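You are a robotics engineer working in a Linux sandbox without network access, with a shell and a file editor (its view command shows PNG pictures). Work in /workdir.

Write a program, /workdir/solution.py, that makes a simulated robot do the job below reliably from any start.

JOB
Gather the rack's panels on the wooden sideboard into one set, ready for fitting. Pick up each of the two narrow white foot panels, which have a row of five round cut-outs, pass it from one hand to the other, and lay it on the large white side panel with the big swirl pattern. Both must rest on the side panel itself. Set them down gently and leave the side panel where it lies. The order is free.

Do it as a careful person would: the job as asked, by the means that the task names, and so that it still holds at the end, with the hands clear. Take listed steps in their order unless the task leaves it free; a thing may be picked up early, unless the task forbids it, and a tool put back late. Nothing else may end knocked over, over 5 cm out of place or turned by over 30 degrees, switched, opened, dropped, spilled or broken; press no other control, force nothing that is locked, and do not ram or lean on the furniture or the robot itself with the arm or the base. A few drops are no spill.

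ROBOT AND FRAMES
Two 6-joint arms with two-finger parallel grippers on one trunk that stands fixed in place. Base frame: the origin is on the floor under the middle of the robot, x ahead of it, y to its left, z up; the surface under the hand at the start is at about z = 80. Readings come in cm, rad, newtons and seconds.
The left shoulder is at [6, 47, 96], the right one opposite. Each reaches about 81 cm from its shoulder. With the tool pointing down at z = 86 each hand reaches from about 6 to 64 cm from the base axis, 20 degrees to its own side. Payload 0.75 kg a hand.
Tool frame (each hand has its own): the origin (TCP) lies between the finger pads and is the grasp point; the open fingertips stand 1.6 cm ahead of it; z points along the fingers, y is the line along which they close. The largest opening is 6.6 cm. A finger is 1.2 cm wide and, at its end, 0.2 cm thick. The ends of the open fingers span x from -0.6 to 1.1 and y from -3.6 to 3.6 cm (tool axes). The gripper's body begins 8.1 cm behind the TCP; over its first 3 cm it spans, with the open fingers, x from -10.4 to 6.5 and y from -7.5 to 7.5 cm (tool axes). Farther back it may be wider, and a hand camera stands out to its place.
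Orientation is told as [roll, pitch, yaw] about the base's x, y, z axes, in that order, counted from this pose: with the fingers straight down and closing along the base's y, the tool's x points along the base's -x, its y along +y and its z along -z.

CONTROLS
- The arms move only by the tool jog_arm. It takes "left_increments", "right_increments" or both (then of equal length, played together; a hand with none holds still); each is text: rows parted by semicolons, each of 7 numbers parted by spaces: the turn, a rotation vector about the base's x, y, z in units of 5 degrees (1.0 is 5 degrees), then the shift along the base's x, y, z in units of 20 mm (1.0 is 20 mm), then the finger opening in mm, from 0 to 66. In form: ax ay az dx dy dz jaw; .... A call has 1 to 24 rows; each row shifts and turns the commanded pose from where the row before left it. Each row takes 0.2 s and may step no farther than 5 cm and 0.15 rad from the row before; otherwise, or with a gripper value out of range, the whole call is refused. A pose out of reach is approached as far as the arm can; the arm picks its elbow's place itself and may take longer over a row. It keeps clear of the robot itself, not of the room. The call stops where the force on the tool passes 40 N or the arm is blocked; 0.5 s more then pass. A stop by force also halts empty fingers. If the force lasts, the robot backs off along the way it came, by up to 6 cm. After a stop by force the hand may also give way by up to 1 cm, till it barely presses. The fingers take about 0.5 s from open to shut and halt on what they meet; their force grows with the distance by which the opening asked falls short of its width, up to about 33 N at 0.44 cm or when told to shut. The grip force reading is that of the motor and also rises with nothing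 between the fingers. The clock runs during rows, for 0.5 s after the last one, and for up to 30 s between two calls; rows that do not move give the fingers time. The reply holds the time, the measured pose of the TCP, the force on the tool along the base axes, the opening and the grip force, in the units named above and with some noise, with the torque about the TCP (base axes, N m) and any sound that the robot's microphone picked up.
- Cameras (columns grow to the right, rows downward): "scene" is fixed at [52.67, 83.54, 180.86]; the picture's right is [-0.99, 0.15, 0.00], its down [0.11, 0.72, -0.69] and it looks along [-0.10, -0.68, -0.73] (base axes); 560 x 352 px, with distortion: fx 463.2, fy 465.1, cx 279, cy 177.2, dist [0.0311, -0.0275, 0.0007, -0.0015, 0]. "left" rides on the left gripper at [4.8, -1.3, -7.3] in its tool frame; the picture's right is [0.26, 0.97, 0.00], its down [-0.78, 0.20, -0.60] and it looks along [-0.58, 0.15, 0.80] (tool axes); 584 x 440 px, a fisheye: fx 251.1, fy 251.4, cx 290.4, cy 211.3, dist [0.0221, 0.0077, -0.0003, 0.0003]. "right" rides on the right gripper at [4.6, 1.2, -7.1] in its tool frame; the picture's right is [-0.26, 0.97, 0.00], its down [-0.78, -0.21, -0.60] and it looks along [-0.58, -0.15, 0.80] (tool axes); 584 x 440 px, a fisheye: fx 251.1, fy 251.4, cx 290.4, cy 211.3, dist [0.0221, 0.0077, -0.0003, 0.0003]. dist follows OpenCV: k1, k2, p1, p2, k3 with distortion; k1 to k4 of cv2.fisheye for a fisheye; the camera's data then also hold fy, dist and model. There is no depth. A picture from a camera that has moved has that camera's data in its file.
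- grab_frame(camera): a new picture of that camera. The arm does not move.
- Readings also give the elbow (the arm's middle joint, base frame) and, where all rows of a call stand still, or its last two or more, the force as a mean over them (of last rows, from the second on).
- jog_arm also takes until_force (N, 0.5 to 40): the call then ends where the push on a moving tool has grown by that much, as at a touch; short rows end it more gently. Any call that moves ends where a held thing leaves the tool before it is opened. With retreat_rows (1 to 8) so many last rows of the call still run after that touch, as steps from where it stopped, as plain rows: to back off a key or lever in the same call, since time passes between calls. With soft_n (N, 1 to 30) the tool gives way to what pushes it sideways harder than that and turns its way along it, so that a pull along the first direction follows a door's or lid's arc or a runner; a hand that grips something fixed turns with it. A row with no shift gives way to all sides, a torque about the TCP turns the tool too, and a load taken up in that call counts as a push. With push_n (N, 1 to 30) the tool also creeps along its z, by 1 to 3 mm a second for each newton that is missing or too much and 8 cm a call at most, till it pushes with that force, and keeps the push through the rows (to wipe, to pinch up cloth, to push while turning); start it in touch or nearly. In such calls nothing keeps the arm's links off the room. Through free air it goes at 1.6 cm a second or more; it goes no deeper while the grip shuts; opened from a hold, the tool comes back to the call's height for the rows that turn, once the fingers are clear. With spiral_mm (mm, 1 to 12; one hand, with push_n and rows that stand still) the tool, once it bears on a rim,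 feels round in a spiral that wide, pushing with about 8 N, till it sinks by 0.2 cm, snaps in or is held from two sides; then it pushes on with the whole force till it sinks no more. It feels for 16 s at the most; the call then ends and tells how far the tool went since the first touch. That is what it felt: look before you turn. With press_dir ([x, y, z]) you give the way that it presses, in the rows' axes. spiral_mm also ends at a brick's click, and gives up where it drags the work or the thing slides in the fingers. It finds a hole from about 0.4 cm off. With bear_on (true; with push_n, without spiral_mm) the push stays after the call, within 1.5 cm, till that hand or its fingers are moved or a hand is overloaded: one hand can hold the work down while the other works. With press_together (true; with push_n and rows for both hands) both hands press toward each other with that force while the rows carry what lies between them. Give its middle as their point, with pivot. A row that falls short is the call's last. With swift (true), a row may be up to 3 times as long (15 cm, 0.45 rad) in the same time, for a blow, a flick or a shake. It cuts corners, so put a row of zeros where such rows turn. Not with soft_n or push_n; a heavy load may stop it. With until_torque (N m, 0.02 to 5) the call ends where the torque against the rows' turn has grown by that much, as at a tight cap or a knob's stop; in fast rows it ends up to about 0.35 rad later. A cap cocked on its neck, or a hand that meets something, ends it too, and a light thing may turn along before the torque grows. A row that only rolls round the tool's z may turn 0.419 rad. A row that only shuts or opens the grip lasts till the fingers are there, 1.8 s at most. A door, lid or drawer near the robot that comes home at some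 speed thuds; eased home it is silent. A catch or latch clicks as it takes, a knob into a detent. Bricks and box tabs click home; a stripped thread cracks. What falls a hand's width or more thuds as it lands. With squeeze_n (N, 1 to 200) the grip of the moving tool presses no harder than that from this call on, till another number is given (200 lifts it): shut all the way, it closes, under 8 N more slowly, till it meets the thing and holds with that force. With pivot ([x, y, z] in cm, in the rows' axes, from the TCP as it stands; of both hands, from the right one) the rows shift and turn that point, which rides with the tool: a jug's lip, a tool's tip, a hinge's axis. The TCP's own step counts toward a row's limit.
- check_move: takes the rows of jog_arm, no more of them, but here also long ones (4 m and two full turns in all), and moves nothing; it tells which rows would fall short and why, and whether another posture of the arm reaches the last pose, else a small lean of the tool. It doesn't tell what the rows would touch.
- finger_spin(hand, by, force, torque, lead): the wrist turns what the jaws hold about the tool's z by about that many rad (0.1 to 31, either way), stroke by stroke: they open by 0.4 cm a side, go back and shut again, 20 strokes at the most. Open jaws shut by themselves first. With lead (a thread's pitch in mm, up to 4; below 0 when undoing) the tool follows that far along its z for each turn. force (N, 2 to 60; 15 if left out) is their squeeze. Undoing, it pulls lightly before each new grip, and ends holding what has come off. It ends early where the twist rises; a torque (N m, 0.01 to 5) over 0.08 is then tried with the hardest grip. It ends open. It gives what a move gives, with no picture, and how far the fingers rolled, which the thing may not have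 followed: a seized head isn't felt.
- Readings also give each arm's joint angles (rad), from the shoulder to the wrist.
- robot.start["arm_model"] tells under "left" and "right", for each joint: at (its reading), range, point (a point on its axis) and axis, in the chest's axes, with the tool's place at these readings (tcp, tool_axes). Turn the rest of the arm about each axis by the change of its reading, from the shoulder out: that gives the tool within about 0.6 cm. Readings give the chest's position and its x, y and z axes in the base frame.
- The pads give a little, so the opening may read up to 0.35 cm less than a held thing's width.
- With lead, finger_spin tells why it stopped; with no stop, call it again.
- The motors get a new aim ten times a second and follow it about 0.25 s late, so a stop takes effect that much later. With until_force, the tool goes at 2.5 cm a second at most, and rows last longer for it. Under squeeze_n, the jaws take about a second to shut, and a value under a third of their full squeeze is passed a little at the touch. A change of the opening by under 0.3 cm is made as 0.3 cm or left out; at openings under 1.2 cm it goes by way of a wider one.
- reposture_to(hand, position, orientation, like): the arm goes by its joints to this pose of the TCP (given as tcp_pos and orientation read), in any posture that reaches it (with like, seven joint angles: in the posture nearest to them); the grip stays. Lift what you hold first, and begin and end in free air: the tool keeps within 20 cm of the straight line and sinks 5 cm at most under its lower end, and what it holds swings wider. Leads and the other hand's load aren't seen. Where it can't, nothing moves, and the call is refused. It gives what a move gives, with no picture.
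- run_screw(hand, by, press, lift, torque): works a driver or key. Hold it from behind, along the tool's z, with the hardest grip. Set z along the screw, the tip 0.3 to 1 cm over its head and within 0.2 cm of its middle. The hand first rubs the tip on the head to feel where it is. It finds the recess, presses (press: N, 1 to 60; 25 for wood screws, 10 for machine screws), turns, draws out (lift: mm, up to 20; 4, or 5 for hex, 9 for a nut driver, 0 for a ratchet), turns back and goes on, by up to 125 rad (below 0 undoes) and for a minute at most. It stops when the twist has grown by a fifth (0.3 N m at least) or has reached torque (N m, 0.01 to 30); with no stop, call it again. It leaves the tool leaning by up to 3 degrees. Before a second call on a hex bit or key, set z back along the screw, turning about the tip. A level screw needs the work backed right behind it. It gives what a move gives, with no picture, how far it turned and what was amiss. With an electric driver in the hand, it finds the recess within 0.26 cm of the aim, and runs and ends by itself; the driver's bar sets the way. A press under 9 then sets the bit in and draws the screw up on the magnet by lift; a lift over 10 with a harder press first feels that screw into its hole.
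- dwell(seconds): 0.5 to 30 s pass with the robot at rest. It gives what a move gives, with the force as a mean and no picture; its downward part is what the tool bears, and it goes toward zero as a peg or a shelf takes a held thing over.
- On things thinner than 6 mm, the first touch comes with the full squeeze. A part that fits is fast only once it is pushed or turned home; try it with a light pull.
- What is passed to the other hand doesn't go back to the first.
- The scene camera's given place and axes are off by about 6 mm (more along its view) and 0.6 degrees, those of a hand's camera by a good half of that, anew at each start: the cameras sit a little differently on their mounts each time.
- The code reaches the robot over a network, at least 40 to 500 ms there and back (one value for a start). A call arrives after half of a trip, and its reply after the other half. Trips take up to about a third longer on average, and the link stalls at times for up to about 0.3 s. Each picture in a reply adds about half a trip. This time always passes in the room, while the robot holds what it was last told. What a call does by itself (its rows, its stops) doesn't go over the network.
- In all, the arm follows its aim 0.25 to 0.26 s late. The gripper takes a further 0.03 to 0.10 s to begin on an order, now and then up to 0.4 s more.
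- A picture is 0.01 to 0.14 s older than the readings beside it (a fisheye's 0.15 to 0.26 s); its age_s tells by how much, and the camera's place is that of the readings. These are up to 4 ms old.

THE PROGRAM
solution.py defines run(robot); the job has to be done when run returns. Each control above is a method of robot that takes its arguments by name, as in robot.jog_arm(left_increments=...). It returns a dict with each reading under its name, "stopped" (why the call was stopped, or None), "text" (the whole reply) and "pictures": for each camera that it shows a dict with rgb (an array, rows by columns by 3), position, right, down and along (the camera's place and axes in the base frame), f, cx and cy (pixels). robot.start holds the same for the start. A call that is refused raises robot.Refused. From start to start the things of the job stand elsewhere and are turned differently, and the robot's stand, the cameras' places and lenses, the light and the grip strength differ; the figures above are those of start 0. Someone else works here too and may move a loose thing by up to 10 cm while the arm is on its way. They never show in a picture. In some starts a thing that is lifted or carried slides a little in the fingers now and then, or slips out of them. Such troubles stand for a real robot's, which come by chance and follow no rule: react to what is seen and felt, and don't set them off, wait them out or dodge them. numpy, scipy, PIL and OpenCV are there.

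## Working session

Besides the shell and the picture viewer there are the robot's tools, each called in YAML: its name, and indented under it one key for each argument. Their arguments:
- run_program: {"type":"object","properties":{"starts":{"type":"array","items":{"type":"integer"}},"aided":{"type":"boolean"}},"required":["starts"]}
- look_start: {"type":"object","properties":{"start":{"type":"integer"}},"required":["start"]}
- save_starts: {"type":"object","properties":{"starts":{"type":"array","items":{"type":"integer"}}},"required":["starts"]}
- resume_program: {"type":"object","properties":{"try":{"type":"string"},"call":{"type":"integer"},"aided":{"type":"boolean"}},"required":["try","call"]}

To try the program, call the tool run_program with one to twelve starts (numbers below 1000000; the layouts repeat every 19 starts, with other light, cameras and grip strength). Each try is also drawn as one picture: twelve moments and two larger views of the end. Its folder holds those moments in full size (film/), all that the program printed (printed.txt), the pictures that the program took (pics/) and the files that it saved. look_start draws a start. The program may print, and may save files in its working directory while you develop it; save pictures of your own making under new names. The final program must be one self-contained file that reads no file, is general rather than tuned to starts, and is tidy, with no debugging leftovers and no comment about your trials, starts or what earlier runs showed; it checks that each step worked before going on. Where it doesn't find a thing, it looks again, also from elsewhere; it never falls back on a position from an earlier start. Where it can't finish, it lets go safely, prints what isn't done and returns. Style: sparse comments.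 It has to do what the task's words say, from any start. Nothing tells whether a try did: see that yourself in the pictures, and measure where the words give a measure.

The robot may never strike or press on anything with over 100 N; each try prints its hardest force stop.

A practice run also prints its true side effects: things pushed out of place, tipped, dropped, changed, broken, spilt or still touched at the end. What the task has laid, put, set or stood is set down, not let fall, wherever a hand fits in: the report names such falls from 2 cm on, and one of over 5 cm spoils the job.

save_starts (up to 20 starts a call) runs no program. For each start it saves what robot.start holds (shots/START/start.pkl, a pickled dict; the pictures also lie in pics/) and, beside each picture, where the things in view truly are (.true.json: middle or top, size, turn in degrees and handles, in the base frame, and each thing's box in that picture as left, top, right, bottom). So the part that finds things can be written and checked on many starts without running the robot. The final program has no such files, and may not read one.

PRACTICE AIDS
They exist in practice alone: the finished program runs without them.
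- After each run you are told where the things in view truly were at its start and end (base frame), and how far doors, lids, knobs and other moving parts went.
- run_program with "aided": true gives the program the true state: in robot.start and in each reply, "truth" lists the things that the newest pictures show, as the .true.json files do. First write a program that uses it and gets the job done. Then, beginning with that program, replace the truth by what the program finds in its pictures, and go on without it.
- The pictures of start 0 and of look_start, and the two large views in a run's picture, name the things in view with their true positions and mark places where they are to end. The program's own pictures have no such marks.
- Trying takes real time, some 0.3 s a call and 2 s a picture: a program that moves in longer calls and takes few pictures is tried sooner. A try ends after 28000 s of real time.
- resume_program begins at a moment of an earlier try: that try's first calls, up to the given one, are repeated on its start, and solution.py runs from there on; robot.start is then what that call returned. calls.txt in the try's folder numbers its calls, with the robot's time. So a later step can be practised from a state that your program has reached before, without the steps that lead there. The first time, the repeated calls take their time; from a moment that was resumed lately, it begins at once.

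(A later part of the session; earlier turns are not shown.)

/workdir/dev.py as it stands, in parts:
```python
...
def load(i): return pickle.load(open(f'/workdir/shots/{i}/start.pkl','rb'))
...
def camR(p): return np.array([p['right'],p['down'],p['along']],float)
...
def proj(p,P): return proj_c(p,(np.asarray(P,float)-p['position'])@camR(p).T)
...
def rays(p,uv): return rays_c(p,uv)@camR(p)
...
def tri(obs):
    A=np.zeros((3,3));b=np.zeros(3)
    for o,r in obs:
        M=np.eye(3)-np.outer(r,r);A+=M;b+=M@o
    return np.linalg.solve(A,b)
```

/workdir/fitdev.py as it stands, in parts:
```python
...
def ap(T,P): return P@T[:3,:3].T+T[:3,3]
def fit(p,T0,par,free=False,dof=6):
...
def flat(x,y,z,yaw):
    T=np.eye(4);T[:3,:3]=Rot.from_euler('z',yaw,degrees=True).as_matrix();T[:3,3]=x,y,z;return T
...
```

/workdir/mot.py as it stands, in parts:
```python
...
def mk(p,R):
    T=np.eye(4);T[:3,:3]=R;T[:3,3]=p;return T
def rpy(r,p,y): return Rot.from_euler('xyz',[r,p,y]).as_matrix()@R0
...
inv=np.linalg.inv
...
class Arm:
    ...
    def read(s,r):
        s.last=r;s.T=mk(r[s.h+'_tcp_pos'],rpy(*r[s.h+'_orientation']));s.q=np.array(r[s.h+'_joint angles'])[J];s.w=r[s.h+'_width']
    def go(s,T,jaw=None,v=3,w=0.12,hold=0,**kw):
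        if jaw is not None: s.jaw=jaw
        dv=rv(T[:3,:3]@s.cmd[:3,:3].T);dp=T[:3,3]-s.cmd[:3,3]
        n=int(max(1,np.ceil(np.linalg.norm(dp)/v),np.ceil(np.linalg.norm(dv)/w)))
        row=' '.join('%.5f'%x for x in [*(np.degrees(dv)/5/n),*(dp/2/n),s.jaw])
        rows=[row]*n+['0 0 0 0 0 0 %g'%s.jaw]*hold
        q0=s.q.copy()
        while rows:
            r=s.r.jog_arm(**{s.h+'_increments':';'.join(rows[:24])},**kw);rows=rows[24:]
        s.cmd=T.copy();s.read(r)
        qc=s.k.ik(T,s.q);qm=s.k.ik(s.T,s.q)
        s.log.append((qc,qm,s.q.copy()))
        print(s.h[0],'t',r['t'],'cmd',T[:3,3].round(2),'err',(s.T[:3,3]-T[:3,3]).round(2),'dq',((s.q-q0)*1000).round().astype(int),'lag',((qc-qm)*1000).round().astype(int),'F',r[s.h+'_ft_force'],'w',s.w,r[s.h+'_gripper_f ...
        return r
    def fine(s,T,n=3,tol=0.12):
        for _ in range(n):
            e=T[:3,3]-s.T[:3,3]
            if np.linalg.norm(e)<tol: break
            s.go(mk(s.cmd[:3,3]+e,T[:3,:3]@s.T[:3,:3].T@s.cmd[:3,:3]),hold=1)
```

```bash
cd /workdir && cut -c1-230 runs/003_start0/printed.txt | head -90; python3 -c "
import pickle,numpy as np,cv2
log,_=pickle.load(open('runs/003_start0/log.pkl','rb'))
ims=[p['rgb'][:,:,::-1].copy() for p in log]
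for i,m in enumerate(ims): cv2.putText(m,str(i),(5,25),0,0.9,(0,0,255),2)
s=[ims[i] for i in [2,3,4,5,6,7,8,9,14]]
cv2.imwrite('tmp/m0.png',np.vstack([np.hstack(s[k:k+3]) for k in (0,3,6)]))
"
```

```text
l t 3.2 cmd [ 38.  34. 100.] err [-0.31  0.36  0.25] dq [1132  -75  300   -9 -251 1132] lag [ -1   7   0  12 -20  -1] F [-11.4, 3.9, -2.9] w 6.59 0.1 None
l t 4.8 cmd [ 38.  34. 100.] err [-0.28  0.26  0.28] dq [ 2  2 -2  0  0  0] lag [ -4   6   2  13 -19  -3] F [-9.5, 4.5, -2.0] w 6.59 0.0 None
PIC 0 [([48.0, 30.5, 81.4], 90.0, 0), ([53.8, -35.5, 81.5], 141.0, 0)]
l t 8.0 cmd [ 38.  34. 100.] err [-0.2   0.23  0.31] dq [ 2  0  0 -2 -2  2] lag [ -5   4   6  15 -20  -5] F [-4.9, 2.9, 0.0] w 4.0 0.1 None
PIC 1 [([48.0, 30.5, 81.4], 90.0, 0), ([53.8, -35.5, 81.5], 141.0, 0)]
l t 11.3 cmd [ 38.  34. 100.] err [-0.16  0.2   0.32] dq [ 2  1 -1 -3  0  2] lag [ -5   4   6  15 -18  -2] F [-5.0, 3.2, -0.3] w 2.0 0.1 None
PIC 2 [([48.0, 30.5, 81.4], 90.0, 0), ([53.8, -35.5, 81.5], 141.0, 0)]
l t 14.6 cmd [ 38.  34. 100.] err [-0.1   0.12  0.31] dq [ 1  0  0 -2 -5  2] lag [ -8   4   5  19 -13  -7] F [0.6, 1.6, 3.3] w 0.0 25.8 None
PIC 3 [([48.0, 30.5, 81.4], 90.0, 0), ([53.8, -35.5, 81.5], 141.0, 0)]
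l t 18.6 cmd [45.83 33.52 84.82] err [-0.55  0.1   0.34] dq [ -59  402  -11    3 -398  -75] lag [-10  17 -15  20 -10 -20] F [-9.3, 2.2, 3.5] w 2.4 0.0 None
l t 19.7 cmd [46.39 33.42 84.49] err [-0.6   0.22  0.31] dq [-10  15 -10  16 -12 -16] lag [-10  18 -18  27  -9 -25] F [-12.8, 4.2, 2.9] w 2.4 0.0 None
l t 20.9 cmd [46.43 33.3  84.51] err [-0.55  0.18  0.28] dq [ 0  2 -5  9 -2 -4] lag [ -9  17 -17  23  -7 -23] F [-12.9, 4.5, 2.0] w 2.4 0.0 None
PIC 4 [([48.0, 30.5, 81.4], 90.0, 0), ([53.8, -35.5, 81.5], 141.0, 0)]
fit [48.5527063  29.66990974 79.2536675 ] 0.3313068100718343
l t 24.3 cmd [46.14 33.22 82.07] err [-0.08  0.04  0.63] dq [  3  38  19   0 -70   0] lag [ -9  17  -4  25  -9 -24] F [2.3, -0.6, 5.9] w 2.4 0.1 None
l t 25.4 cmd [45.72 33.34 81.72] err [ 0.05 -0.12  0.51] dq [  9   9   3 -19   0  14] lag [-11  14  -4  24   2 -25] F [1.0, 0.1, 4.0] w 2.4 0.0 None
l t 26.5 cmd [45.59 33.51 81.85] err [-0.12 -0.18  0.32] dq [ 0  2  0  0 13  0] lag [-12  11  -6  20   1 -21] F [-0.9, 0.0, 2.6] w 2.4 0.0 None
PIC 5 [([48.0, 30.5, 81.4], 90.0, 0), ([53.8, -35.5, 81.5], 141.0, 0)]
l t 29.1 cmd [45.59 33.51 81.5 ] err [-0.14 -0.16  0.53] dq [ 0  2  0  0 -3  0] lag [-13  16  -5  23  -5 -27] F [0.5, -0.4, 6.7] w 2.4 0.0 None
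   h [-3.2   3.61  1.18  1.  ]
l t 30.2 cmd [45.59 33.51 81.15] err [-0.07 -0.19  0.71] dq [ 0  3  2  0 -9  0] lag [-13  19  -4  22  -6 -26] F [2.0, -1.0, 8.6] w 2.38 0.0 None
   h [-3.12  3.58  1.01  1.  ]
l t 31.4 cmd [45.59 33.51 80.8 ] err [ 0.   -0.2   1.07] dq [ 0  0  0  1 -5 -3] lag [-12  27  -3  21 -11 -21] F [-2.2, -0.1, 13.8] w 2.38 0.0 None
   h [-3.05  3.57  1.02  1.  ]
l t 32.5 cmd [45.59 33.51 80.45] err [ 0.07 -0.22  1.4 ] dq [ 0  0  1  0 -5 -2] lag [-12  35  -3  21 -13 -21] F [2.5, -1.1, 21.1] w 2.37 0.1 None
   h [-2.97  3.54  1.    1.  ]
l t 33.6 cmd [45.59 33.51 80.1 ] err [ 0.21 -0.26  1.74] dq [-2  0  0  2 -7 -2] lag [-11  41   0  19 -17 -17] F [-5.2, 0.7, 23.8] w 2.38 0.0 None
   h [-2.82  3.5   0.99  1.  ]
l t 34.7 cmd [45.59 33.51 79.75] err [ 0.35 -0.34  2.07] dq [ 0  0  0  0 -9 -1] lag [-12  49   0  21 -16 -19] F [-5.3, 1.3, 26.9] w 2.37 0.0 None
   h [-2.66  3.42  0.96  1.  ]
l t 35.8 cmd [45.59 33.51 79.4 ] err [ 0.47 -0.36  2.41] dq [ 0  0  0  0 -7  0] lag [-11  56   2  19 -19 -17] F [-11.6, 3.8, 31.3] w 2.37 0.2 None
   h [-2.53  3.4   0.95  1.  ]
PIC 6 [([48.6, 30.3, 81.4], 90.0, 0), ([53.8, -35.5, 81.5], 141.0, 0)]
l t 39.5 cmd [45.59 33.51 79.4 ] err [0.7  0.01 2.46] dq [-9  0 -1 -2 -2  5] lag [ -1  57   2  20 -15 -19] F [-9.7, 4.8, 30.7] w 0.21 33.2 None
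PIC 7 [([48.9, 30.5, 81.4], 90.0, 0), ([53.8, -35.5, 81.5], 141.0, 0)]
l t 43.1 cmd [45.59 33.51 85.4 ] err [-0.75  0.18 -1.46] dq [  7 -33 -26   0 145   2] lag [-10 -29 -10  21  -3 -21] F [0.2, 0.4, -9.3] w 0.21 32.5 None
PIC 8 [([47.3, 30.7, 83.4], 90.0, 2), ([53.8, -35.5, 81.5], 141.0, 0)]
PIC 9 [([47.5, 30.6, 83.8], 90.0, 1), ([53.8, -35.5, 81.5], 141.0, 0)]
l t 59.2 cmd [45.59 33.51 79.9 ] err [ 0.27 -0.22  1.94] dq [  -2   42   32    2 -131   -2] lag [-10  45   3  19 -23 -19] F [-0.9, -0.3, 27.7] w 0.21 33.0 None
l t 61.6 cmd [45.59 33.51 79.9 ] err [ 0.27 -0.31  2.03] dq [ 2 -2 -2  2  3 -2] lag [-11  46   4  17 -25 -17] F [-1.6, 0.5, -1.1] w 2.42 0.0 None
l t 63.5 cmd [45.59 33.51 85.9 ] err [-0.8   0.18 -1.32] dq [  0 -47 -26  -5 138   2] lag [-10 -22 -16  20   0 -18] F [0.8, -0.2, -8.9] w 2.42 0.1 None
l t 64.8 cmd [39.62 33.55 84.8 ] err [-0.36 -0.05 -0.56] dq [  63 -138  239  -18 -119   75] lag [-11 -21   8  14 -20 -18] F [13.7, -4.5, -4.3] w 2.42 0.1 None
l t 65.9 cmd [39.97 33.59 85.37] err [-0.49 -0.07 -0.46] dq [ -5 -30  16   7 -24  -3] lag [-17 -12   0  25 -15 -35] F [13.6, -6.1, -4.3] w 2.42 0.1 None
l t 67.1 cmd [40.11 33.62 85.26] err [-0.6  -0.   -0.36] dq [ -9   0   0  11   0 -25] lag [-15  -4  -8  21  -9 -25] F [-1.5, -0.6, -5.8] w 2.42 0.1 None
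l t 68.2 cmd [40.22 33.55 85.16] err [-0.53  0.01 -0.1 ] dq [ 2  0 -6 -6  2 14] lag [-15   4 -10  25  -8 -32] F [-6.4, 3.5, -3.4] w 2.42 0.1 None
PIC 10 [([47.5, 30.6, 81.4], 90.0, 0), ([53.8, -35.5, 81.5], 141.0, 0)]
fit [48.10950452 29.66519053 79.35337769] 0.2795321969835534
l t 71.6 cmd [39.72 33.67 82.44] err [-0.1  -0.09  0.63] dq [  1  34  36  -1 -88   4] lag [-14  19  -2  27 -12 -33] F [2.3, -0.4, 6.1] w 2.42 0.0 None
l t 72.7 cmd [39.33 33.76 81.73] err [-0.19 -0.16  0.49] dq [ -3  19   7  17  -5 -25] lag [-16  18  -6  24  -5 -34] F [1.4, -1.0, 6.1] w 2.42 0.0 None
l t 73.8 cmd [39.41 33.82 81.86] err [-0.25 -0.09  0.33] dq [-2  0  2  0  0 -3] lag [-14  16 -11  22   1 -31] F [-3.9, 0.9, 3.3] w 2.42 0.0 None
PIC 11 [([47.5, 30.6, 81.4], 90.0, 0), ([53.8, -35.5, 81.5], 141.0, 0)]
l t 76.6 cmd [39.41 33.82 81.51] err [-0.26 -0.11  0.45] dq [ 0  7  0  0 -3  0] lag [-15  17  -8  24  -6 -34] F [-1.9, -0.9, 5.8] w 2.42 0.0 None
   h [-9.09  3.69  1.11  1.  ]
l t 77.7 cmd [39.41 33.82 81.16] err [-0.11 -0.1   0.73] dq [ -1   1   0   2 -11  -4] lag [-13  25  -7  23  -6 -30] F [-5.1, 0.3, 10.4] w 2.42 0.1 None
   h [-8.93  3.71  1.03  1.  ]
l t 78.8 cmd [39.41 33.82 80.81] err [-0.1  -0.11  1.07] dq [ 0  0  0  0  0 -1] lag [-13  33  -5  23 -17 -30] F [-7.2, 1.1, 15.1] w 2.4 0.0 None
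   h [-8.92  3.7   1.02  1.  ]
l t 79.9 cmd [39.41 33.82 80.46] err [-0.01 -0.15  1.41] dq [ 0  0  0  0 -5  0] lag [-13  40  -2  22 -24 -30] F [-7.4, 3.9, 21.3] w 2.38 0.0 None
   h [-8.82  3.66  1.01  1.  ]
l t 81.0 cmd [39.41 33.82 80.11] err [ 0.2  -0.25  1.73] dq [  0   2   0   0 -12   0] lag [-13  48   0  24 -22 -33] F [-5.9, 2.7, 27.8] w 2.37 0.0 None
   h [-8.59  3.56  0.98  1.  ]
l t 82.2 cmd [39.41 33.82 79.76] err [ 0.31 -0.29  2.08] dq [ 0  0  0  0 -6 -2] lag [-13  57   2  24 -27 -30] F [-10.9, 3.5, 33.0] w 2.37 0.1 None
   h [-8.47  3.52  0.98  1.  ]
l t 83.7 cmd [39.41 33.82 79.41] err [ 0.52 -0.36  2.47] dq [  1  -2   0  -2 -10   2] lag [-13  67   2  24 -25 -31] F [-3.5, 2.2, 2.2] w 2.4 0.1 stopped in row 2 (left hand): the force on the tool passed its limit at 40 N (the rea
   h [-8.24  3.45  1.02  1.  ]
PIC 12 [([48.3, 30.4, 81.4], 90.0, 0), ([53.8, -35.5, 81.5], 141.0, 0)]
l t 87.2 cmd [39.41 33.82 79.41] err [ 0.55 -0.41  2.52] dq [-1  0  0  3 -2  0] lag [-13  69   2  21 -24 -31] F [3.8, -2.5, 4.9] w 0.21 33.1 None
PIC 13 [([48.3, 30.4, 81.4], 90.0, 1), ([53.8, -35.5, 81.5], 141.0, 0)]
l t 90.6 cmd [39.41 33.82 85.41] err [ 0.14 -0.22  1.34] dq [   0 -102  -52   -2  185   -4] lag [-12  31  10  18 -23 -23] F [1.1, -0.6, -10.1] w 0.21 32.5 None
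PIC 14 [([47.9, 30.4, 86.1], 89.0, 1), ([53.8, -35.5, 81.5], 141.0, 0)]
PIC 15 [([48.0, 30.3, 86.5], 89.0, 1), ([53.8, -35.5, 81.5], 141.0, 0)]
l t 106.8 cmd [39.41 33.82 79.91] err [ 0.74 -0.52  3.  ] dq [   1   87   49    0 -168   -2] lag [-13  78   8  20 -29 -27] F [0.9, -1.6, 5.7] w 0.21 33.1 None
l t 109.1 cmd [39.41 33.82 79.91] err [ 0.74 -0.52  2.98] dq [-1  0  2  2  0  0] lag [-13  78   7  18 -28 -25] F [-1.8, -0.3, 0.5] w 2.42 0.1 None
l t 111.0 cmd [39.41 33.82 85.91] err [ 0.24 -0.29  1.4 ] dq [  0 -91 -52  -2 177   0] lag [-12  31  11  16 -20 -19] F [-0.2, -0.6, -9.4] w 2.42 0.2 None
l t 112.6 cmd [41.52 33.58 84.73] err [ 0.64 -0.22  1.69] dq [  80  -80  247 -511 -529  520] lag [ -9  31  25   9 -41 -10] F [12.0, -5.3, -5.0] w 2.42 0.1 None
l t 113.7 cmd [40.89 33.81 83.04] err [ 0.86 -0.62  2.89] dq [  2   0  27 -18 -42  16] lag [-20  66  21  34 -42 -34] F [1.0, -1.9, 6.7] w 2.42 0.0 None
l t 114.8 cmd [40.66 34.2  81.83] err [ 0.66 -0.68  2.91] dq [-5 26  7 13 -3 -5] lag [-25  75   8  47 -35 -51] F [0.6, -1.9, 6.6] w 2.42 0.1 None
l t 115.9 cmd [40.87 34.26 81.82] err [ 0.43 -0.52  2.63] dq [ -7   7   0   8   0 -16] lag [-23  72   0  51 -29 -52] F [-7.2, 1.5, 3.0] w 2.42 0.0 None
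PIC 16 [([48.5, 30.3, 81.4], 89.0, 0), ([53.8, -35.5, 81.5], 141.0, 0)]
fit [49.65828033 29.85993203 76.10394482] 1.2361000090634333
l t 120.1 cmd [42.72 31.98 78.17] err [ 1.18 -0.42  3.97] dq [  26  138  -91 -143  -55  180] lag [ -8 101  -2  43 -26 -38] F [-13.4, 8.0, 19.4] w 2.37 0.1 None
l t 122.0 cmd [42.   31.87 76.83] err [ 2.   -1.71  5.67] dq [ 255  200 -258 -263  641  175] lag [-17 133   1  51 -19  14] F [-6.7, 4.3, 33.3] w 2.26 0.1 None
l t 123.1 cmd [41.17 33.17 75.12] err [ 2.87 -2.98  7.49] dq [ 1  0  0 -6  3  0] lag [-34 171  17  60 -34  15] F [-2.2, 1.2, 4.6] w 2.32 0.1 stopped in row 2 (left hand): the force on the tool passed its limit at 42 N (the reading
PIC 17 [([50.3, 29.2, 81.4], 89.0, 0), ([53.8, -35.5, 81.5], 141.0, 0)]
l t 125.8 cmd [41.17 33.17 74.77] err [ 2.89 -2.99  7.87] dq [ 0  0  0 -1  0  3] lag [-34 182  14  57 -37  18] F [-2.6, 0.4, 6.4] w 2.35 0.0 None
   h [-5.08  3.6   3.79  1.  ]
l t 126.9 cmd [41.17 33.17 74.42] err [ 2.97 -3.09  8.23] dq [ 0  0  0 -6 -5  9] lag [-35 192  12  59 -38  14] F [-3.4, 2.8, 9.4] w 2.35 0.0 None
   h [-4.99  3.52  3.86  1.  ]
l t 128.1 cmd [41.17 33.17 74.07] err [ 3.05 -3.08  8.53] dq [ 0  3  0 -5 -2  8] lag [-35 200  10  59 -41  13] F [-4.9, 2.5, 14.0] w 2.32 0.1 None
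   h [-4.91  3.51  3.82  1.  ]
```

View /workdir/tmp/m0.png

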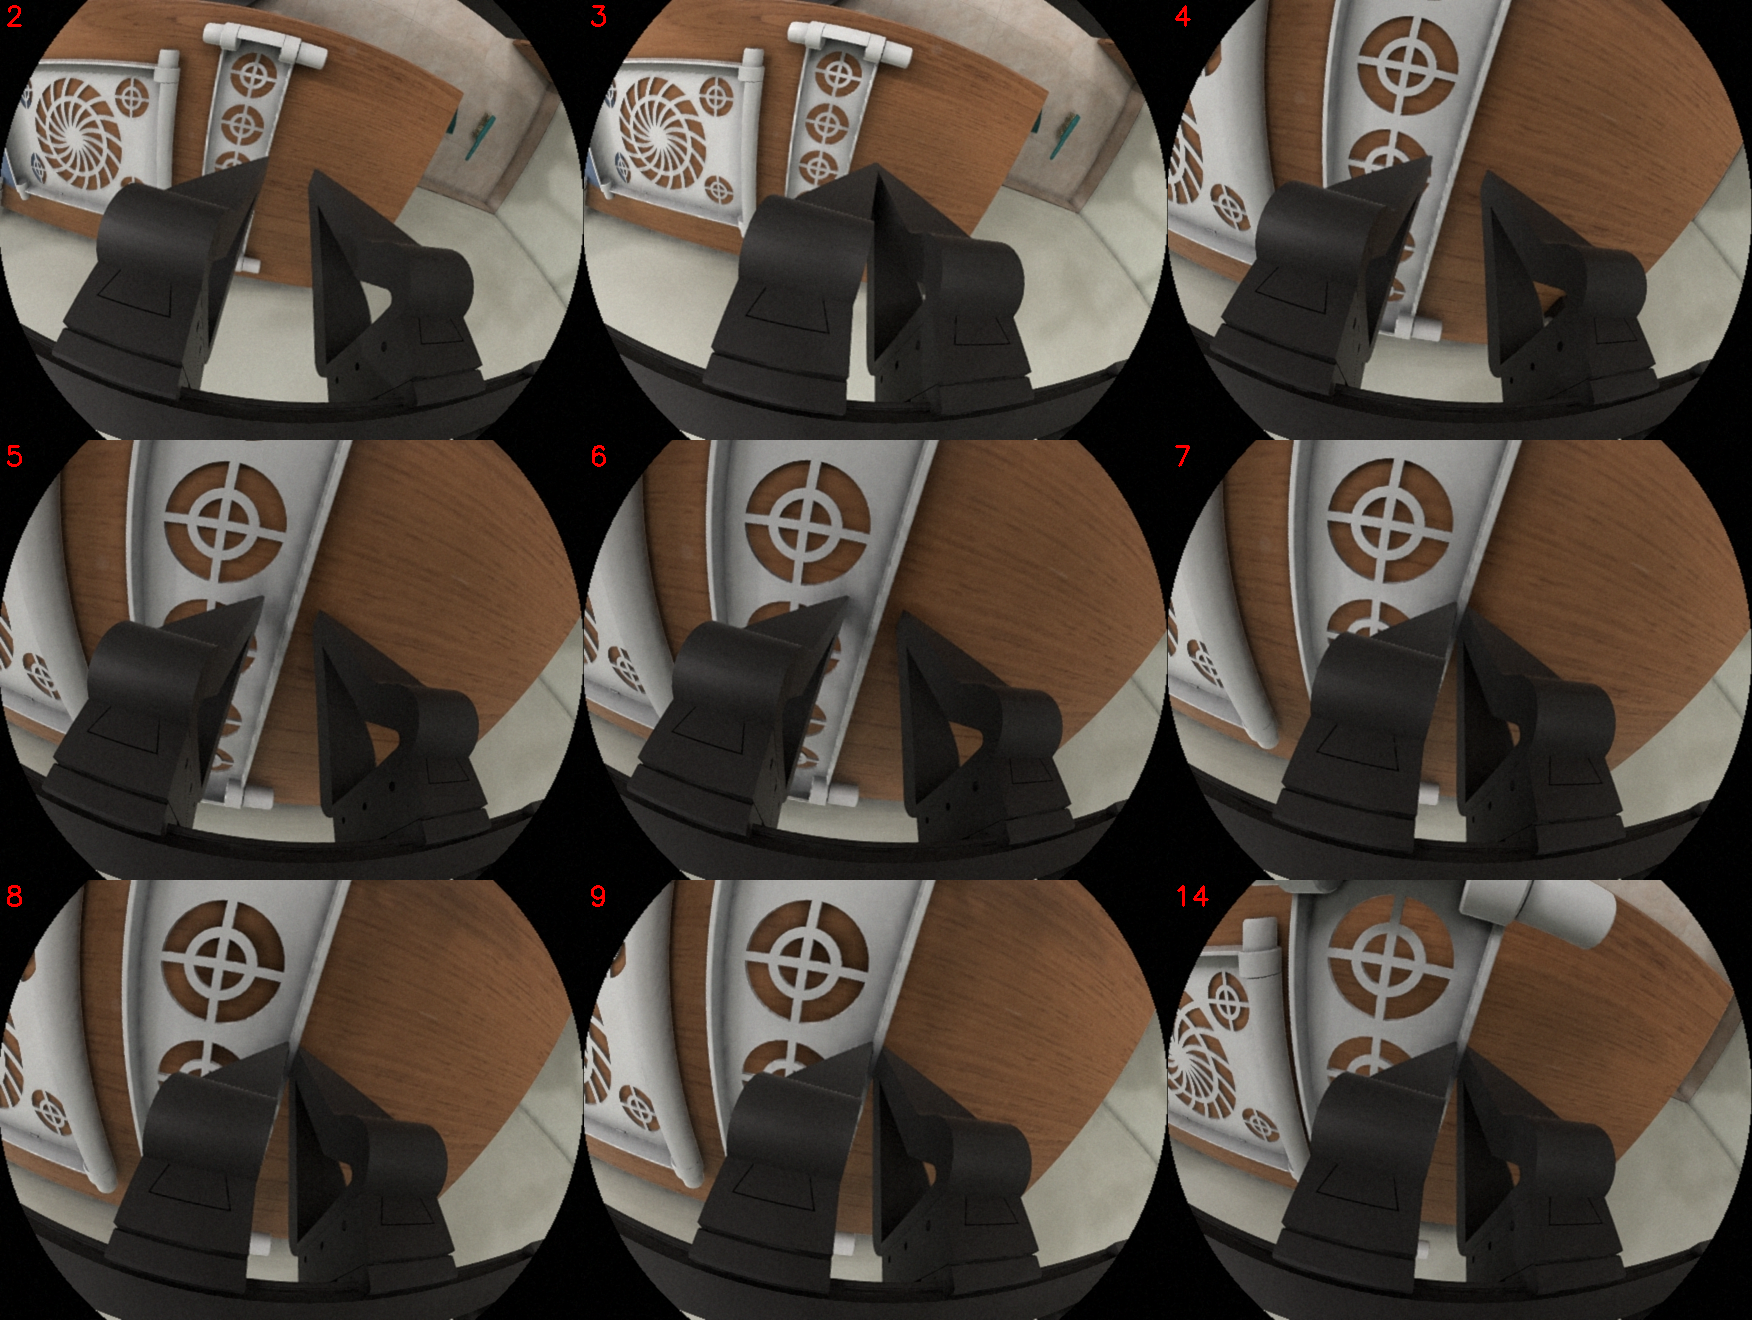

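```bash
cd /workdir && python3 -W ignore -c "
from fitdev import *
log,_=pickle.load(open('runs/003_start0/log.pkl','rb'))
ims=[]
for i in [0,1,2,3,6,7]:
    p=log[i]; im=p['rgb'][120:240,190:390]
    im=np.clip((im/255.)**0.6*255,0,255).astype(np.uint8)
    im=cv2.resize(im,None,fx=4,fy=4,interpolation=cv2.INTER_CUBIC)
    for s in (-1,1):
      for z in (0,1.6):
        for x in (-0.3,0.3):
            uv=proj(p,ap(p['tool'],np.array([x,s*p['w']/2,z])))
            cv2.circle(im,tuple(((uv-[190,120]+0.5)*4-0.5).round().astype(int)),2,(255,0,0) if z else (0,255,0),-1)
    for x in range(200,390,20): cv2.putText(im,str(x),(int((x-190+.5)*4),12),0,0.4,(0,0,255)); cv2.line(im,(int((x-190+.5)*4),0),(int((x-190+.5)*4),20),(0,0,255))
    for y in range(140,240,20): cv2.putText(im,str(y),(0,int((y-120+.5)*4)),0,0.4,(0,0,255)); cv2.line(im,(0,int((y-120+.5)*4)),(20,int((y-120+.5)*4)),(0,0,255))
    ims.append(im)
    print(ap(np.linalg.inv(p['tool']),p['position']).round(2),(camR(p)@p['tool'][:3,:3]).round(3).tolist())
cv2.imwrite('tmp/a.png',np.vstack([np.hstack(ims[k:k+2]) for k in (0,2,4)])[:,:,::-1])
"

```

```text
[ 4.78 -1.33 -7.31] [[0.255, 0.967, 0.002], [-0.775, 0.206, -0.598], [-0.578, 0.151, 0.802]]
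[ 4.79 -1.32 -7.3 ] [[0.256, 0.967, 0.001], [-0.775, 0.206, -0.597], [-0.578, 0.152, 0.802]]
[ 4.78 -1.33 -7.27] [[0.257, 0.966, -0.0], [-0.775, 0.206, -0.598], [-0.578, 0.154, 0.802]]
[ 4.78 -1.34 -7.28] [[0.255, 0.967, 0.002], [-0.774, 0.205, -0.598], [-0.579, 0.151, 0.801]]
[ 4.78 -1.31 -7.29] [[0.255, 0.967, 0.001], [-0.775, 0.205, -0.598], [-0.579, 0.152, 0.801]]
[ 4.79 -1.32 -7.31] [[0.256, 0.967, -0.0], [-0.775, 0.205, -0.598], [-0.578, 0.153, 0.802]]
```

View /workdir/tmp/a.png

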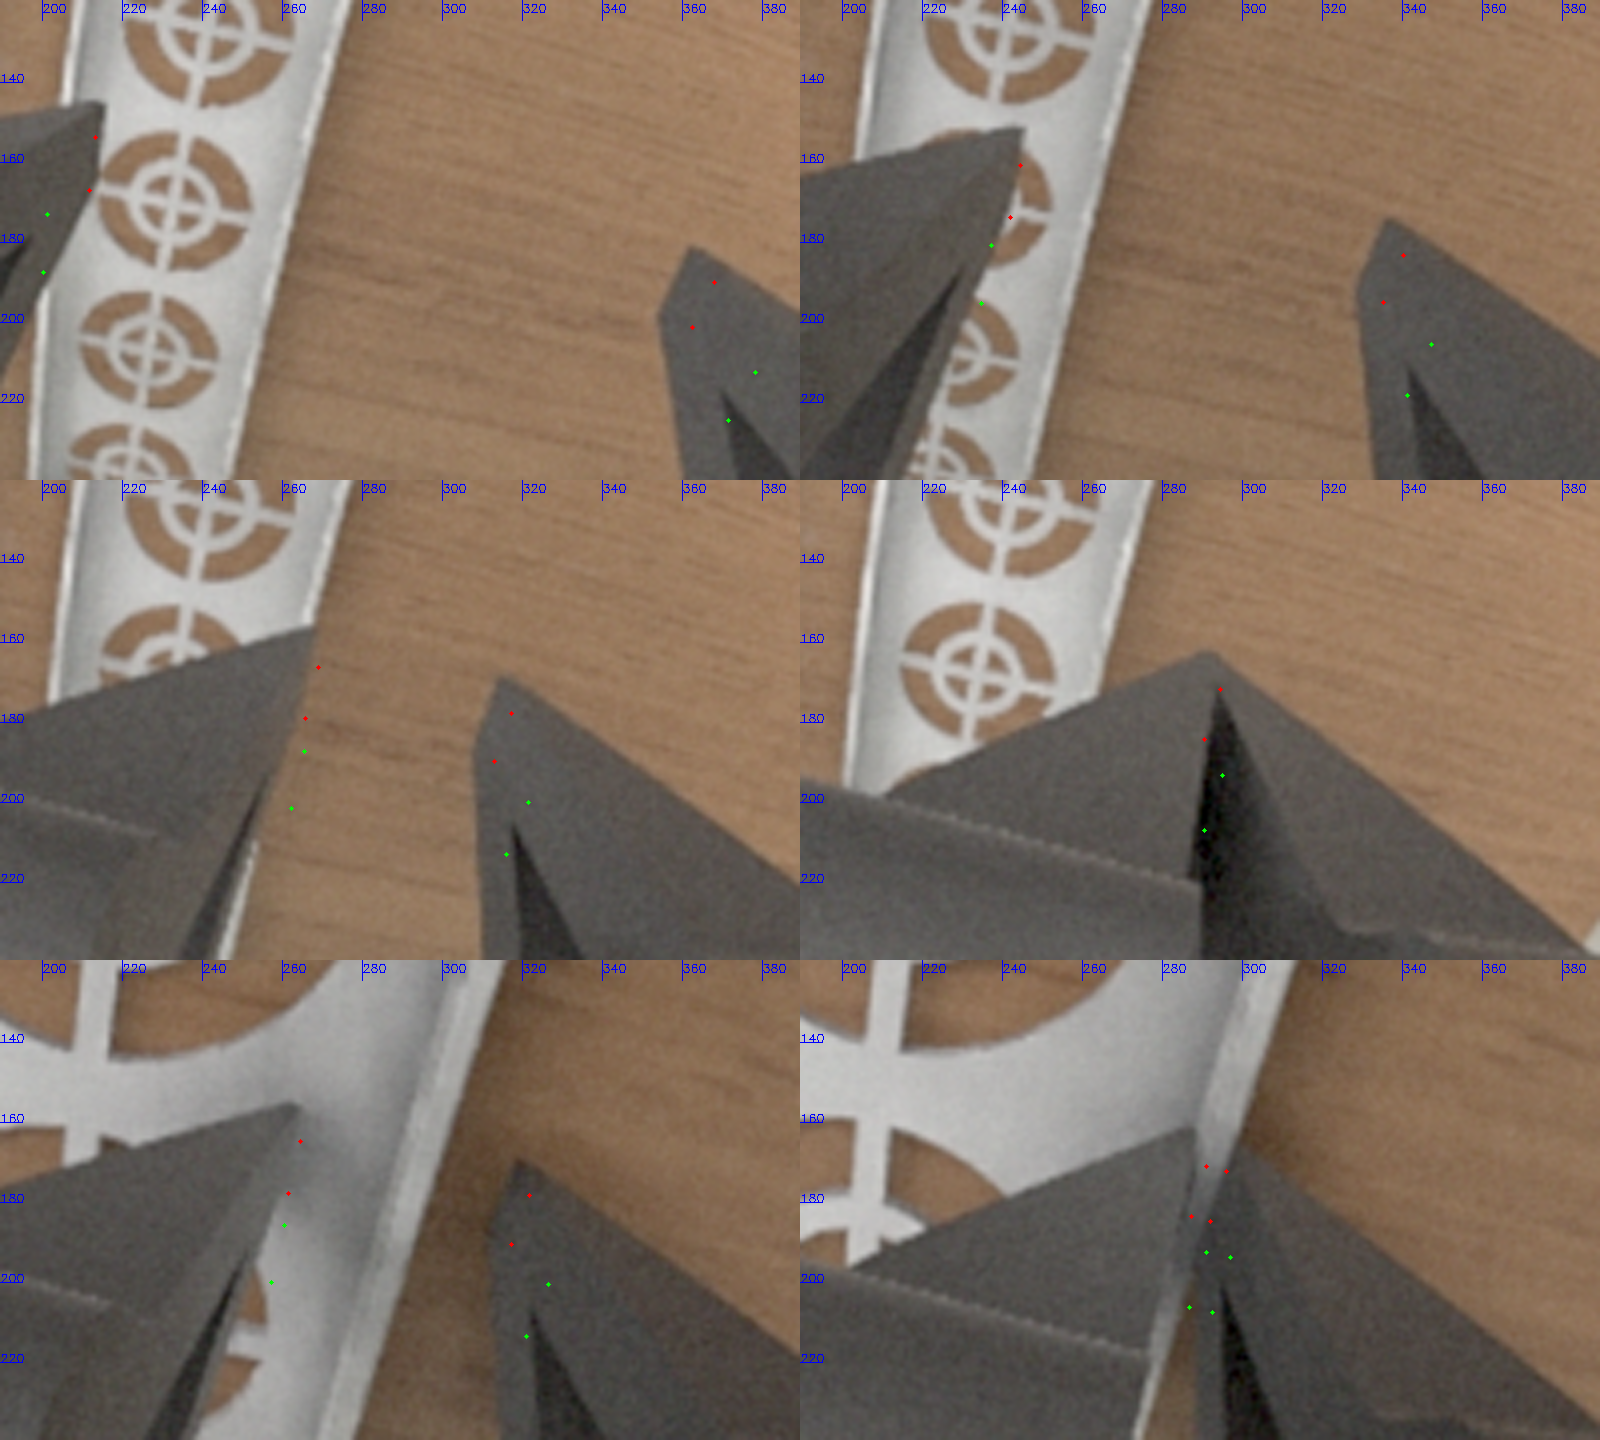

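```bash
cd /workdir && python3 -W ignore -c "
from fitdev import *
log,_=pickle.load(open('runs/003_start0/log.pkl','rb'))
def ray_t(p,uv):
    Ti=np.linalg.inv(p['tool']); return ap(Ti,p['position']),rays(p,uv)[0]@p['tool'][:3,:3]
near=[(0,(215.7,145.8),-1),(0,(362,181.8),1),(1,(245.5,152.2),-1),(1,(336,174.6),1),(2,(268.3,156.8),-1),(2,(314,169.5),1)]
far=[(0,(214.3,164.5),-1),(0,(354,198.8),1),(1,(328.5,192),1),(2,(307,188),1)]
for S in (near,far):
    obs=[]
    for i,uv,s in S:
        o,r=ray_t(log[i],uv); obs.append((o-[0,s*log[i]['w']/2,0],r))
    X=tri(obs); print(X,[np.linalg.norm(np.cross(X-o,r)).round(3) for o,r in obs])
    if S is near: Xn=X
    else: Xf=X
par=[6.0,2.535,1.52,1.04,0.44]
T=flat(48.55,29.67,79.25,-1.3)
for i in [4,5,6,7]:
    p=log[i]
    if i==6: T[0,3]+=0.5
    T,_,e=fit(p,T,par)
    M=np.linalg.inv(T)@p['tool']
    print(i,T[:3,3].round(2),round(e,2),'tips in panel',ap(M,Xn-[0,p['w']/2,0]).round(2),ap(M,Xf-[0,p['w']/2,0]).round(2),np.degrees(Rot.from_matrix(M[:3,:3]@np.diag([-1,1,-1])).as_rotvec()).round(1))
for i in [8,9]:
    p=log[i]
    T,_,e=fit(p,p['tool']@np.linalg.inv(M),par)
    M=np.linalg.inv(T)@p['tool']
    print(i,T[:3,3].round(2),round(e,2),'tips in panel',ap(M,Xn-[0,p['w']/2,0]).round(2),ap(M,Xf-[0,p['w']/2,0]).round(2),np.degrees(Rot.from_matrix(M[:3,:3]@np.diag([-1,1,-1])).as_rotvec()).round(1))
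M[0,3]-=6
for i in [13,14,15]:
    p=log[i]
    T,_,e=fit(p,p['tool']@np.linalg.inv(M),par)
    M=np.linalg.inv(T)@p['tool']
    print(i,T[:3,3].round(2),round(e,2),'tips in panel',ap(M,Xn-[0,p['w']/2,0]).round(2),ap(M,Xf-[0,p['w']/2,0]).round(2),np.degrees(Rot.from_matrix(M[:3,:3]@np.diag([-1,1,-1])).as_rotvec()).round(1))
"

```

```text
[ 0.32347919 -0.09643879  2.30262781] [np.float64(0.014), np.float64(0.043), np.float64(0.023), np.float64(0.017), np.float64(0.046), np.float64(0.028)]
[-0.66140514 -0.08953881  2.35204338] [np.float64(0.073), np.float64(0.039), np.float64(0.004), np.float64(0.037)]
4 [48.55 29.67 79.25] 0.33 tips in panel [-3.    2.42  3.26] [-2.02  2.43  3.22] [-1.  -0.2  0.5]
5 [48.54 29.65 79.28] 0.39 tips in panel [-3.52  2.31  0.61] [-2.53  2.32  0.55] [0.9 0.5 0.1]
6 [49.21 29.43 79.25] 0.37 tips in panel [-3.5   2.32  0.29] [-2.51  2.33  0.26] [-0.1 -1.4 -0.2]
7 [49.42 29.68 79.28] 0.24 tips in panel [-3.46  3.5   0.31] [-2.48  3.51  0.3 ] [ 0.1 -2.   0.5]
8 [47.82 29.94 81.2 ] 0.38 tips in panel [-3.52  3.52  0.45] [-2.53  3.54  0.37] [0.5 1.7 0.2]
9 [47.94 29.82 81.58] 0.37 tips in panel [-3.47  3.49  0.39] [-2.49  3.51  0.32] [0.3 1.5 0.4]
13 [48.95 29.28 79.41] 0.29 tips in panel [-9.36  3.53  0.38] [-8.37  3.54  0.37] [ 0.3 -2.2  0.1]
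14 [48.48 29.4  84.07] 0.31 tips in panel [-9.38  3.53  0.36] [-8.39  3.55  0.34] [-0.3 -1.6  0.4]
15 [48.64 29.27 84.48] 0.45 tips in panel [-9.35  3.54  0.38] [-8.37  3.55  0.35] [-0.1 -1.5  0.3]
```

```bash
cd /workdir && sed -i 's/        s.cmd=T.copy();s.read(r)/        s.cmd=T.copy();s.read(r)\n        if r["stopped"]: s.cmd=s.T.copy()/' mot.py && cat > solution.py <<'EOF'
import sys; sys.path.insert(0,'/workdir')
import pickle
from mot import *
import fitdev as fd
def run(robot):
    np.set_printoptions(suppress=True,linewidth=200)
    L=Arm(robot,'left');R=Arm(robot,'right');d=np.radians;log=[]
    def pic(a):
        a.read(robot.dwell(seconds=0.5)); r=robot.grab_frame(camera=a.h); p=r['pictures'][a.h]; p['tool']=a.T.copy(); p['w']=a.w; p['hand']=a.h; log.append(p)
        print('PIC',len(log)-1,[(t['centre'],t['yaw'],t['tilt']) for t in r['truth'] if 'foot' in t['name']])
        return p
    def scene():
        log.append(robot.grab_frame(camera='scene')['pictures']['scene'])
    par=[6.0,2.535,1.52,1.04,0.44]
    def G(T,h,s): return T@mk([-9,s*3.65,h],rpy(0,d(-20),0))@mk([0,0,-2.3],np.eye(3))
    def up(a,z,**k): a.go(mk(a.cmd[:3,3]+[0,0,z],a.cmd[:3,:3]),**k)
    T=fd.flat(48.5,29.6,79.4,-1.3)
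    R.go(mk([34,-28,102],rpy(0,d(-10),d(45))));pic(R)
    L.go(G(T,16,1));pic(L)
    L.go(G(T,9,1)); T,_,e=fd.fit(pic(L),T,par);print(T[:3,3],e)
    L.go(G(T,4,1),jaw=30); L.fine(G(T,4,1),1); T2,_,e=fd.fit(pic(L),T,par);print(T2[:3,3],e)
    if e<0.6: T=T2
    L.go(mk(L.cmd[:3,3]+G(T,0.6,1)[:3,3]-L.T[:3,3],L.cmd[:3,:3]),v=1); L.fine(G(T,0.3,1),2); pic(L)
    print('h',(inv(T)@L.T@[0.3,0,2.3,1]).round(2))
    L.go(L.cmd,jaw=0,hold=4); pic(L)
    up(L,11,v=1.5); pic(L)
    H=fd.flat(41,0,88.5,-90)
    L.go(G(H,0.5,1),v=1.5,w=0.08); L.fine(G(H,0.5,1),1); pic(L)
    H2=H@fd.flat(0,0,0,180)
    R.go(G(H2@fd.flat(-5,0,0,0),14,-1));pic(R)
    R.go(G(H2,9,-1));pic(R);scene()
    R.go(G(H2,5,-1),jaw=40);pic(R);pic(L)
    R.go(G(H2,3.5,-1),jaw=30);pic(R);scene()
    pickle.dump((log,L.log,R.log),open('log.pkl','wb'))
EOF
```

```text
(no output)
```

run_program:
  starts: [0]
  aided: true

```text
start 0: the program ran to its end; ended at 51 s after 43 calls; force stops 0; side effects: foot panel is still touched; picture: runs/004_start0/film.png
truly, at the start (base frame, cm): white foot panel middle [48.0, 30.5, 81.4], turned 90.0 degrees; white side panel middle [48.0, 5.0, 81.5], turned -180.0 degrees; white foot panel middle [53.8, -35.5, 81.5], turned 141.0 degrees; blue liner cloth middle [48.0, -28.8, 80.1], its own corners [[61.2, -53.7, 80.1], [60.8, -5.6, 80.1], [35.1, -4.6, 80.1], [35.5, -52.6, 80.1]], 100% lying open; top sideboard drawer middle [42.4, -15.0, 63.1], slid to 0.0 (shut 0.0, open 28.8); tape measure middle [60.0, 48.1, 83.3], turned -180.0 degrees
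truly, at the end (base frame, cm): white foot panel middle [41.8, 1.0, 90.4], turned 1.0 degrees; white side panel middle [48.0, 5.0, 81.5], turned -180.0 degrees; white foot panel middle [53.8, -35.5, 81.5], turned 141.0 degrees; blue liner cloth middle [48.0, -28.8, 80.1], its own corners [[61.2, -53.7, 80.1], [60.8, -5.6, 80.1], [35.1, -4.6, 80.1], [35.5, -52.6, 80.1]], 100% lying open; tape measure middle [60.0, 48.1, 83.3], turned -180.0 degrees
truly, parts that move: top sideboard drawer slides from 0 (shut) to 288 (open) mm: 0 at the start, 0 to 0 on the way, 0 at the end; left sideboard door turns from 0 (shut) to 108 (open) degrees: 0 at the start, 0 to 0 on the way, 0 at the end
0 cmd [39.3  33.47 85.15] err [-0.07 -0.25  0.6 ] dq [ -9  17   5   5 -30 -15] lag [-22  15   3  45 -21 -54] F [0.3, -1.6, 6.8] w 3.01 0.1 None
PIC 3 [([48.0, 30.5, 81.4], 90.0, 0), ([53.8, -35.5, 81.5], 141.0, 0)]
[48.85689534 29.27061433 79.73556298] 0.32348548575652925
l t 18.9 cmd [39.25 33.47 81.84] err [-0.07 -0.18  0.7 ] dq [   0   89   28  -92 -106  103] lag [-18  20   1  39 -26 -49] F [2.1, -1.3, 6.9] w 3.01 0.0 None
l t 20.0 cmd [39.24 33.4  81.41] err [-0.03 -0.15  0.79] dq [ -4   9   3  -2 -19   0] lag [-18  24  -1  50 -22 -57] F [-0.1, -1.9, 8.3] w 2.99 0.1 None
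PIC 4 [([48.0, 30.4, 81.4], 90.0, 0), ([53.8, -35.5, 81.5], 141.0, 0)]
h [-9.23  3.67  0.28  1.  ]
l t 23.5 cmd [39.24 33.4  81.41] err [ 0.06 -0.13  0.86] dq [-2 -2  0  0 -2  2] lag [-15  25  -2  49 -18 -57] F [-1.6, -1.1, 10.9] w 0.21 32.7 None
PIC 5 [([48.1, 30.5, 81.4], 90.0, 0), ([53.8, -35.5, 81.5], 141.0, 0)]
l t 27.4 cmd [39.24 33.4  92.41] err [-0.43  0.3  -0.83] dq [  -5 -228 -124  218  381 -255] lag [-11 -16  -9  33 -12 -34] F [2.3, -0.3, -10.5] w 0.21 33.5 None
PIC 6 [([47.6, 30.7, 90.5], 90.0, 1), ([53.8, -35.5, 81.5], 141.0, 0)]
l t 33.8 cmd [44.65  9.79 91.16] err [-0.09  0.38 -0.1 ] dq [  194   584  -827   531   310 -1610] lag [  1  14 -26   8  18  -4] F [-15.3, 11.5, -2.4] w 0.21 32.3 None
l t 34.9 cmd [44.74  9.4  91.26] err [-0.1   0.3  -0.13] dq [  2  16 -30  10  23  -6] lag [  2  11 -23   1  16   3] F [-14.2, 11.4, -2.3] w 0.21 33.1 None
PIC 7 [([41.8, 1.1, 90.5], 1.0, 1), ([53.8, -35.5, 81.5], 141.0, 0)]
r t 38.7 cmd [ 44.65 -14.79 104.66] err [-0.13 -0.44  0.15] dq [   9  521 -749  244  209 -765] lag [ 12  -7  17 -14 -39  -2] F [-17.2, -12.1, -8.1] w 6.59 0.0 None
PIC 8 [([41.8, 1.0, 90.5], 1.0, 1), ([53.8, -35.5, 81.5], 141.0, 0)]
r t 41.5 cmd [44.65 -9.79 99.66] err [-0.21 -0.39 -0.01] dq [  83  113  -10   -5 -115   46] lag [ 11  -9  16 -19 -42  10] F [-16.7, -14.8, -5.0] w 6.59 0.0 None
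PIC 9 [([41.8, 1.0, 90.5], 1.0, 1), ([53.8, -35.5, 81.5], 141.0, 0)]
r t 44.5 cmd [44.65 -9.79 95.66] err [ 0.19 -0.17  0.69] dq [   0   14   87    7 -113  -33] lag [ 12 -10  38 -16 -47   5] F [3.8, 2.1, 6.7] w 4.0 0.1 None
PIC 11 [([41.8, 1.0, 90.5], 1.0, 1), ([53.8, -35.5, 81.5], 141.0, 0)]
PIC 12 [([41.8, 1.0, 90.4], 1.0, 1), ([53.8, -35.5, 81.5], 141.0, 0)]
r t 48.6 cmd [44.65 -9.79 94.16] err [ 0.09 -0.1   0.74] dq [  4   5  37   0 -44  -9] lag [  9  -5  32 -13 -43   1] F [3.4, 2.9, 6.5] w 3.01 0.1 None
PIC 13 [([41.8, 1.0, 90.4], 1.0, 1), ([53.8, -35.5, 81.5], 141.0, 0)]
```

```bash
cd /workdir && python3 -c "
import pickle,numpy as np,cv2
log,_,_=pickle.load(open('runs/004_start0/log.pkl','rb'))
ims=[cv2.copyMakeBorder(p['rgb'][:,:,::-1],0,440-p['rgb'].shape[0],0,584-p['rgb'].shape[1],0) for p in log]
for i,m in enumerate(ims): cv2.putText(m,str(i),(5,25),0,0.9,(0,0,255),2)
s=[ims[i] for i in [3,4,6,7,8,9,11,13,14]]
cv2.imwrite('tmp/m0.png',np.vstack([np.hstack(s[k:k+3]) for k in (0,3,6)]))
"; cut -c1-200 runs/004_start0/printed.txt | head -12
```

```text
r t 2.1 cmd [ 34. -28. 102.] err [ 0.16  0.09 -0.11] dq [ -356  -485   673    61  -342 -1149] lag [ 12 -22  21 -21 -25  13] F [11.8, 8.1, 5.1] w 6.59 0.1 None
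PIC 0 [([48.0, 30.5, 81.4], 90.0, 0), ([53.8, -35.5, 81.5], 141.0, 0)]
l t 7.1 cmd [38.8  33.47 97.56] err [-0.33  0.09  0.16] dq [1232 -208  576 -205 -696 1317] lag [-12   4   3  19 -25 -28] F [-9.2, 5.1, -1.2] w 6.59 0.0 None
PIC 1 [([48.0, 30.5, 81.4], 90.0, 0), ([53.8, -35.5, 81.5], 141.0, 0)]
l t 9.9 cmd [38.8  33.47 90.56] err [ 0.03 -0.23  0.6 ] dq [   0  108  127  -56 -241   74] lag [-17   6  16  23 -29 -25] F [0.2, -1.7, 6.8] w 6.59 0.1 None
PIC 2 [([48.0, 30.5, 81.4], 90.0, 0), ([53.8, -35.5, 81.5], 141.0, 0)]
[48.94013466 29.41853737 79.7010785 ] 0.28433702835289787
l t 13.9 cmd [39.2  33.32 85.78] err [-0.1  -0.15  0.63] dq [   0  110   65  -89 -175  102] lag [-16  16   5  25 -26 -35] F [1.7, -0.1, 8.4] w 3.01 0.1 None
l t 15.0 cmd [39.3  33.47 85.15] err [-0.07 -0.25  0.6 ] dq [ -9  17   5   5 -30 -15] lag [-22  15   3  45 -21 -54] F [0.3, -1.6, 6.8] w 3.01 0.1 None
PIC 3 [([48.0, 30.5, 81.4], 90.0, 0), ([53.8, -35.5, 81.5], 141.0, 0)]
[48.85689534 29.27061433 79.73556298] 0.32348548575652925
l t 18.9 cmd [39.25 33.47 81.84] err [-0.07 -0.18  0.7 ] dq [   0   89   28  -92 -106  103] lag [-18  20   1  39 -26 -49] F [2.1, -1.3, 6.9] w 3.01 0.0 None
```

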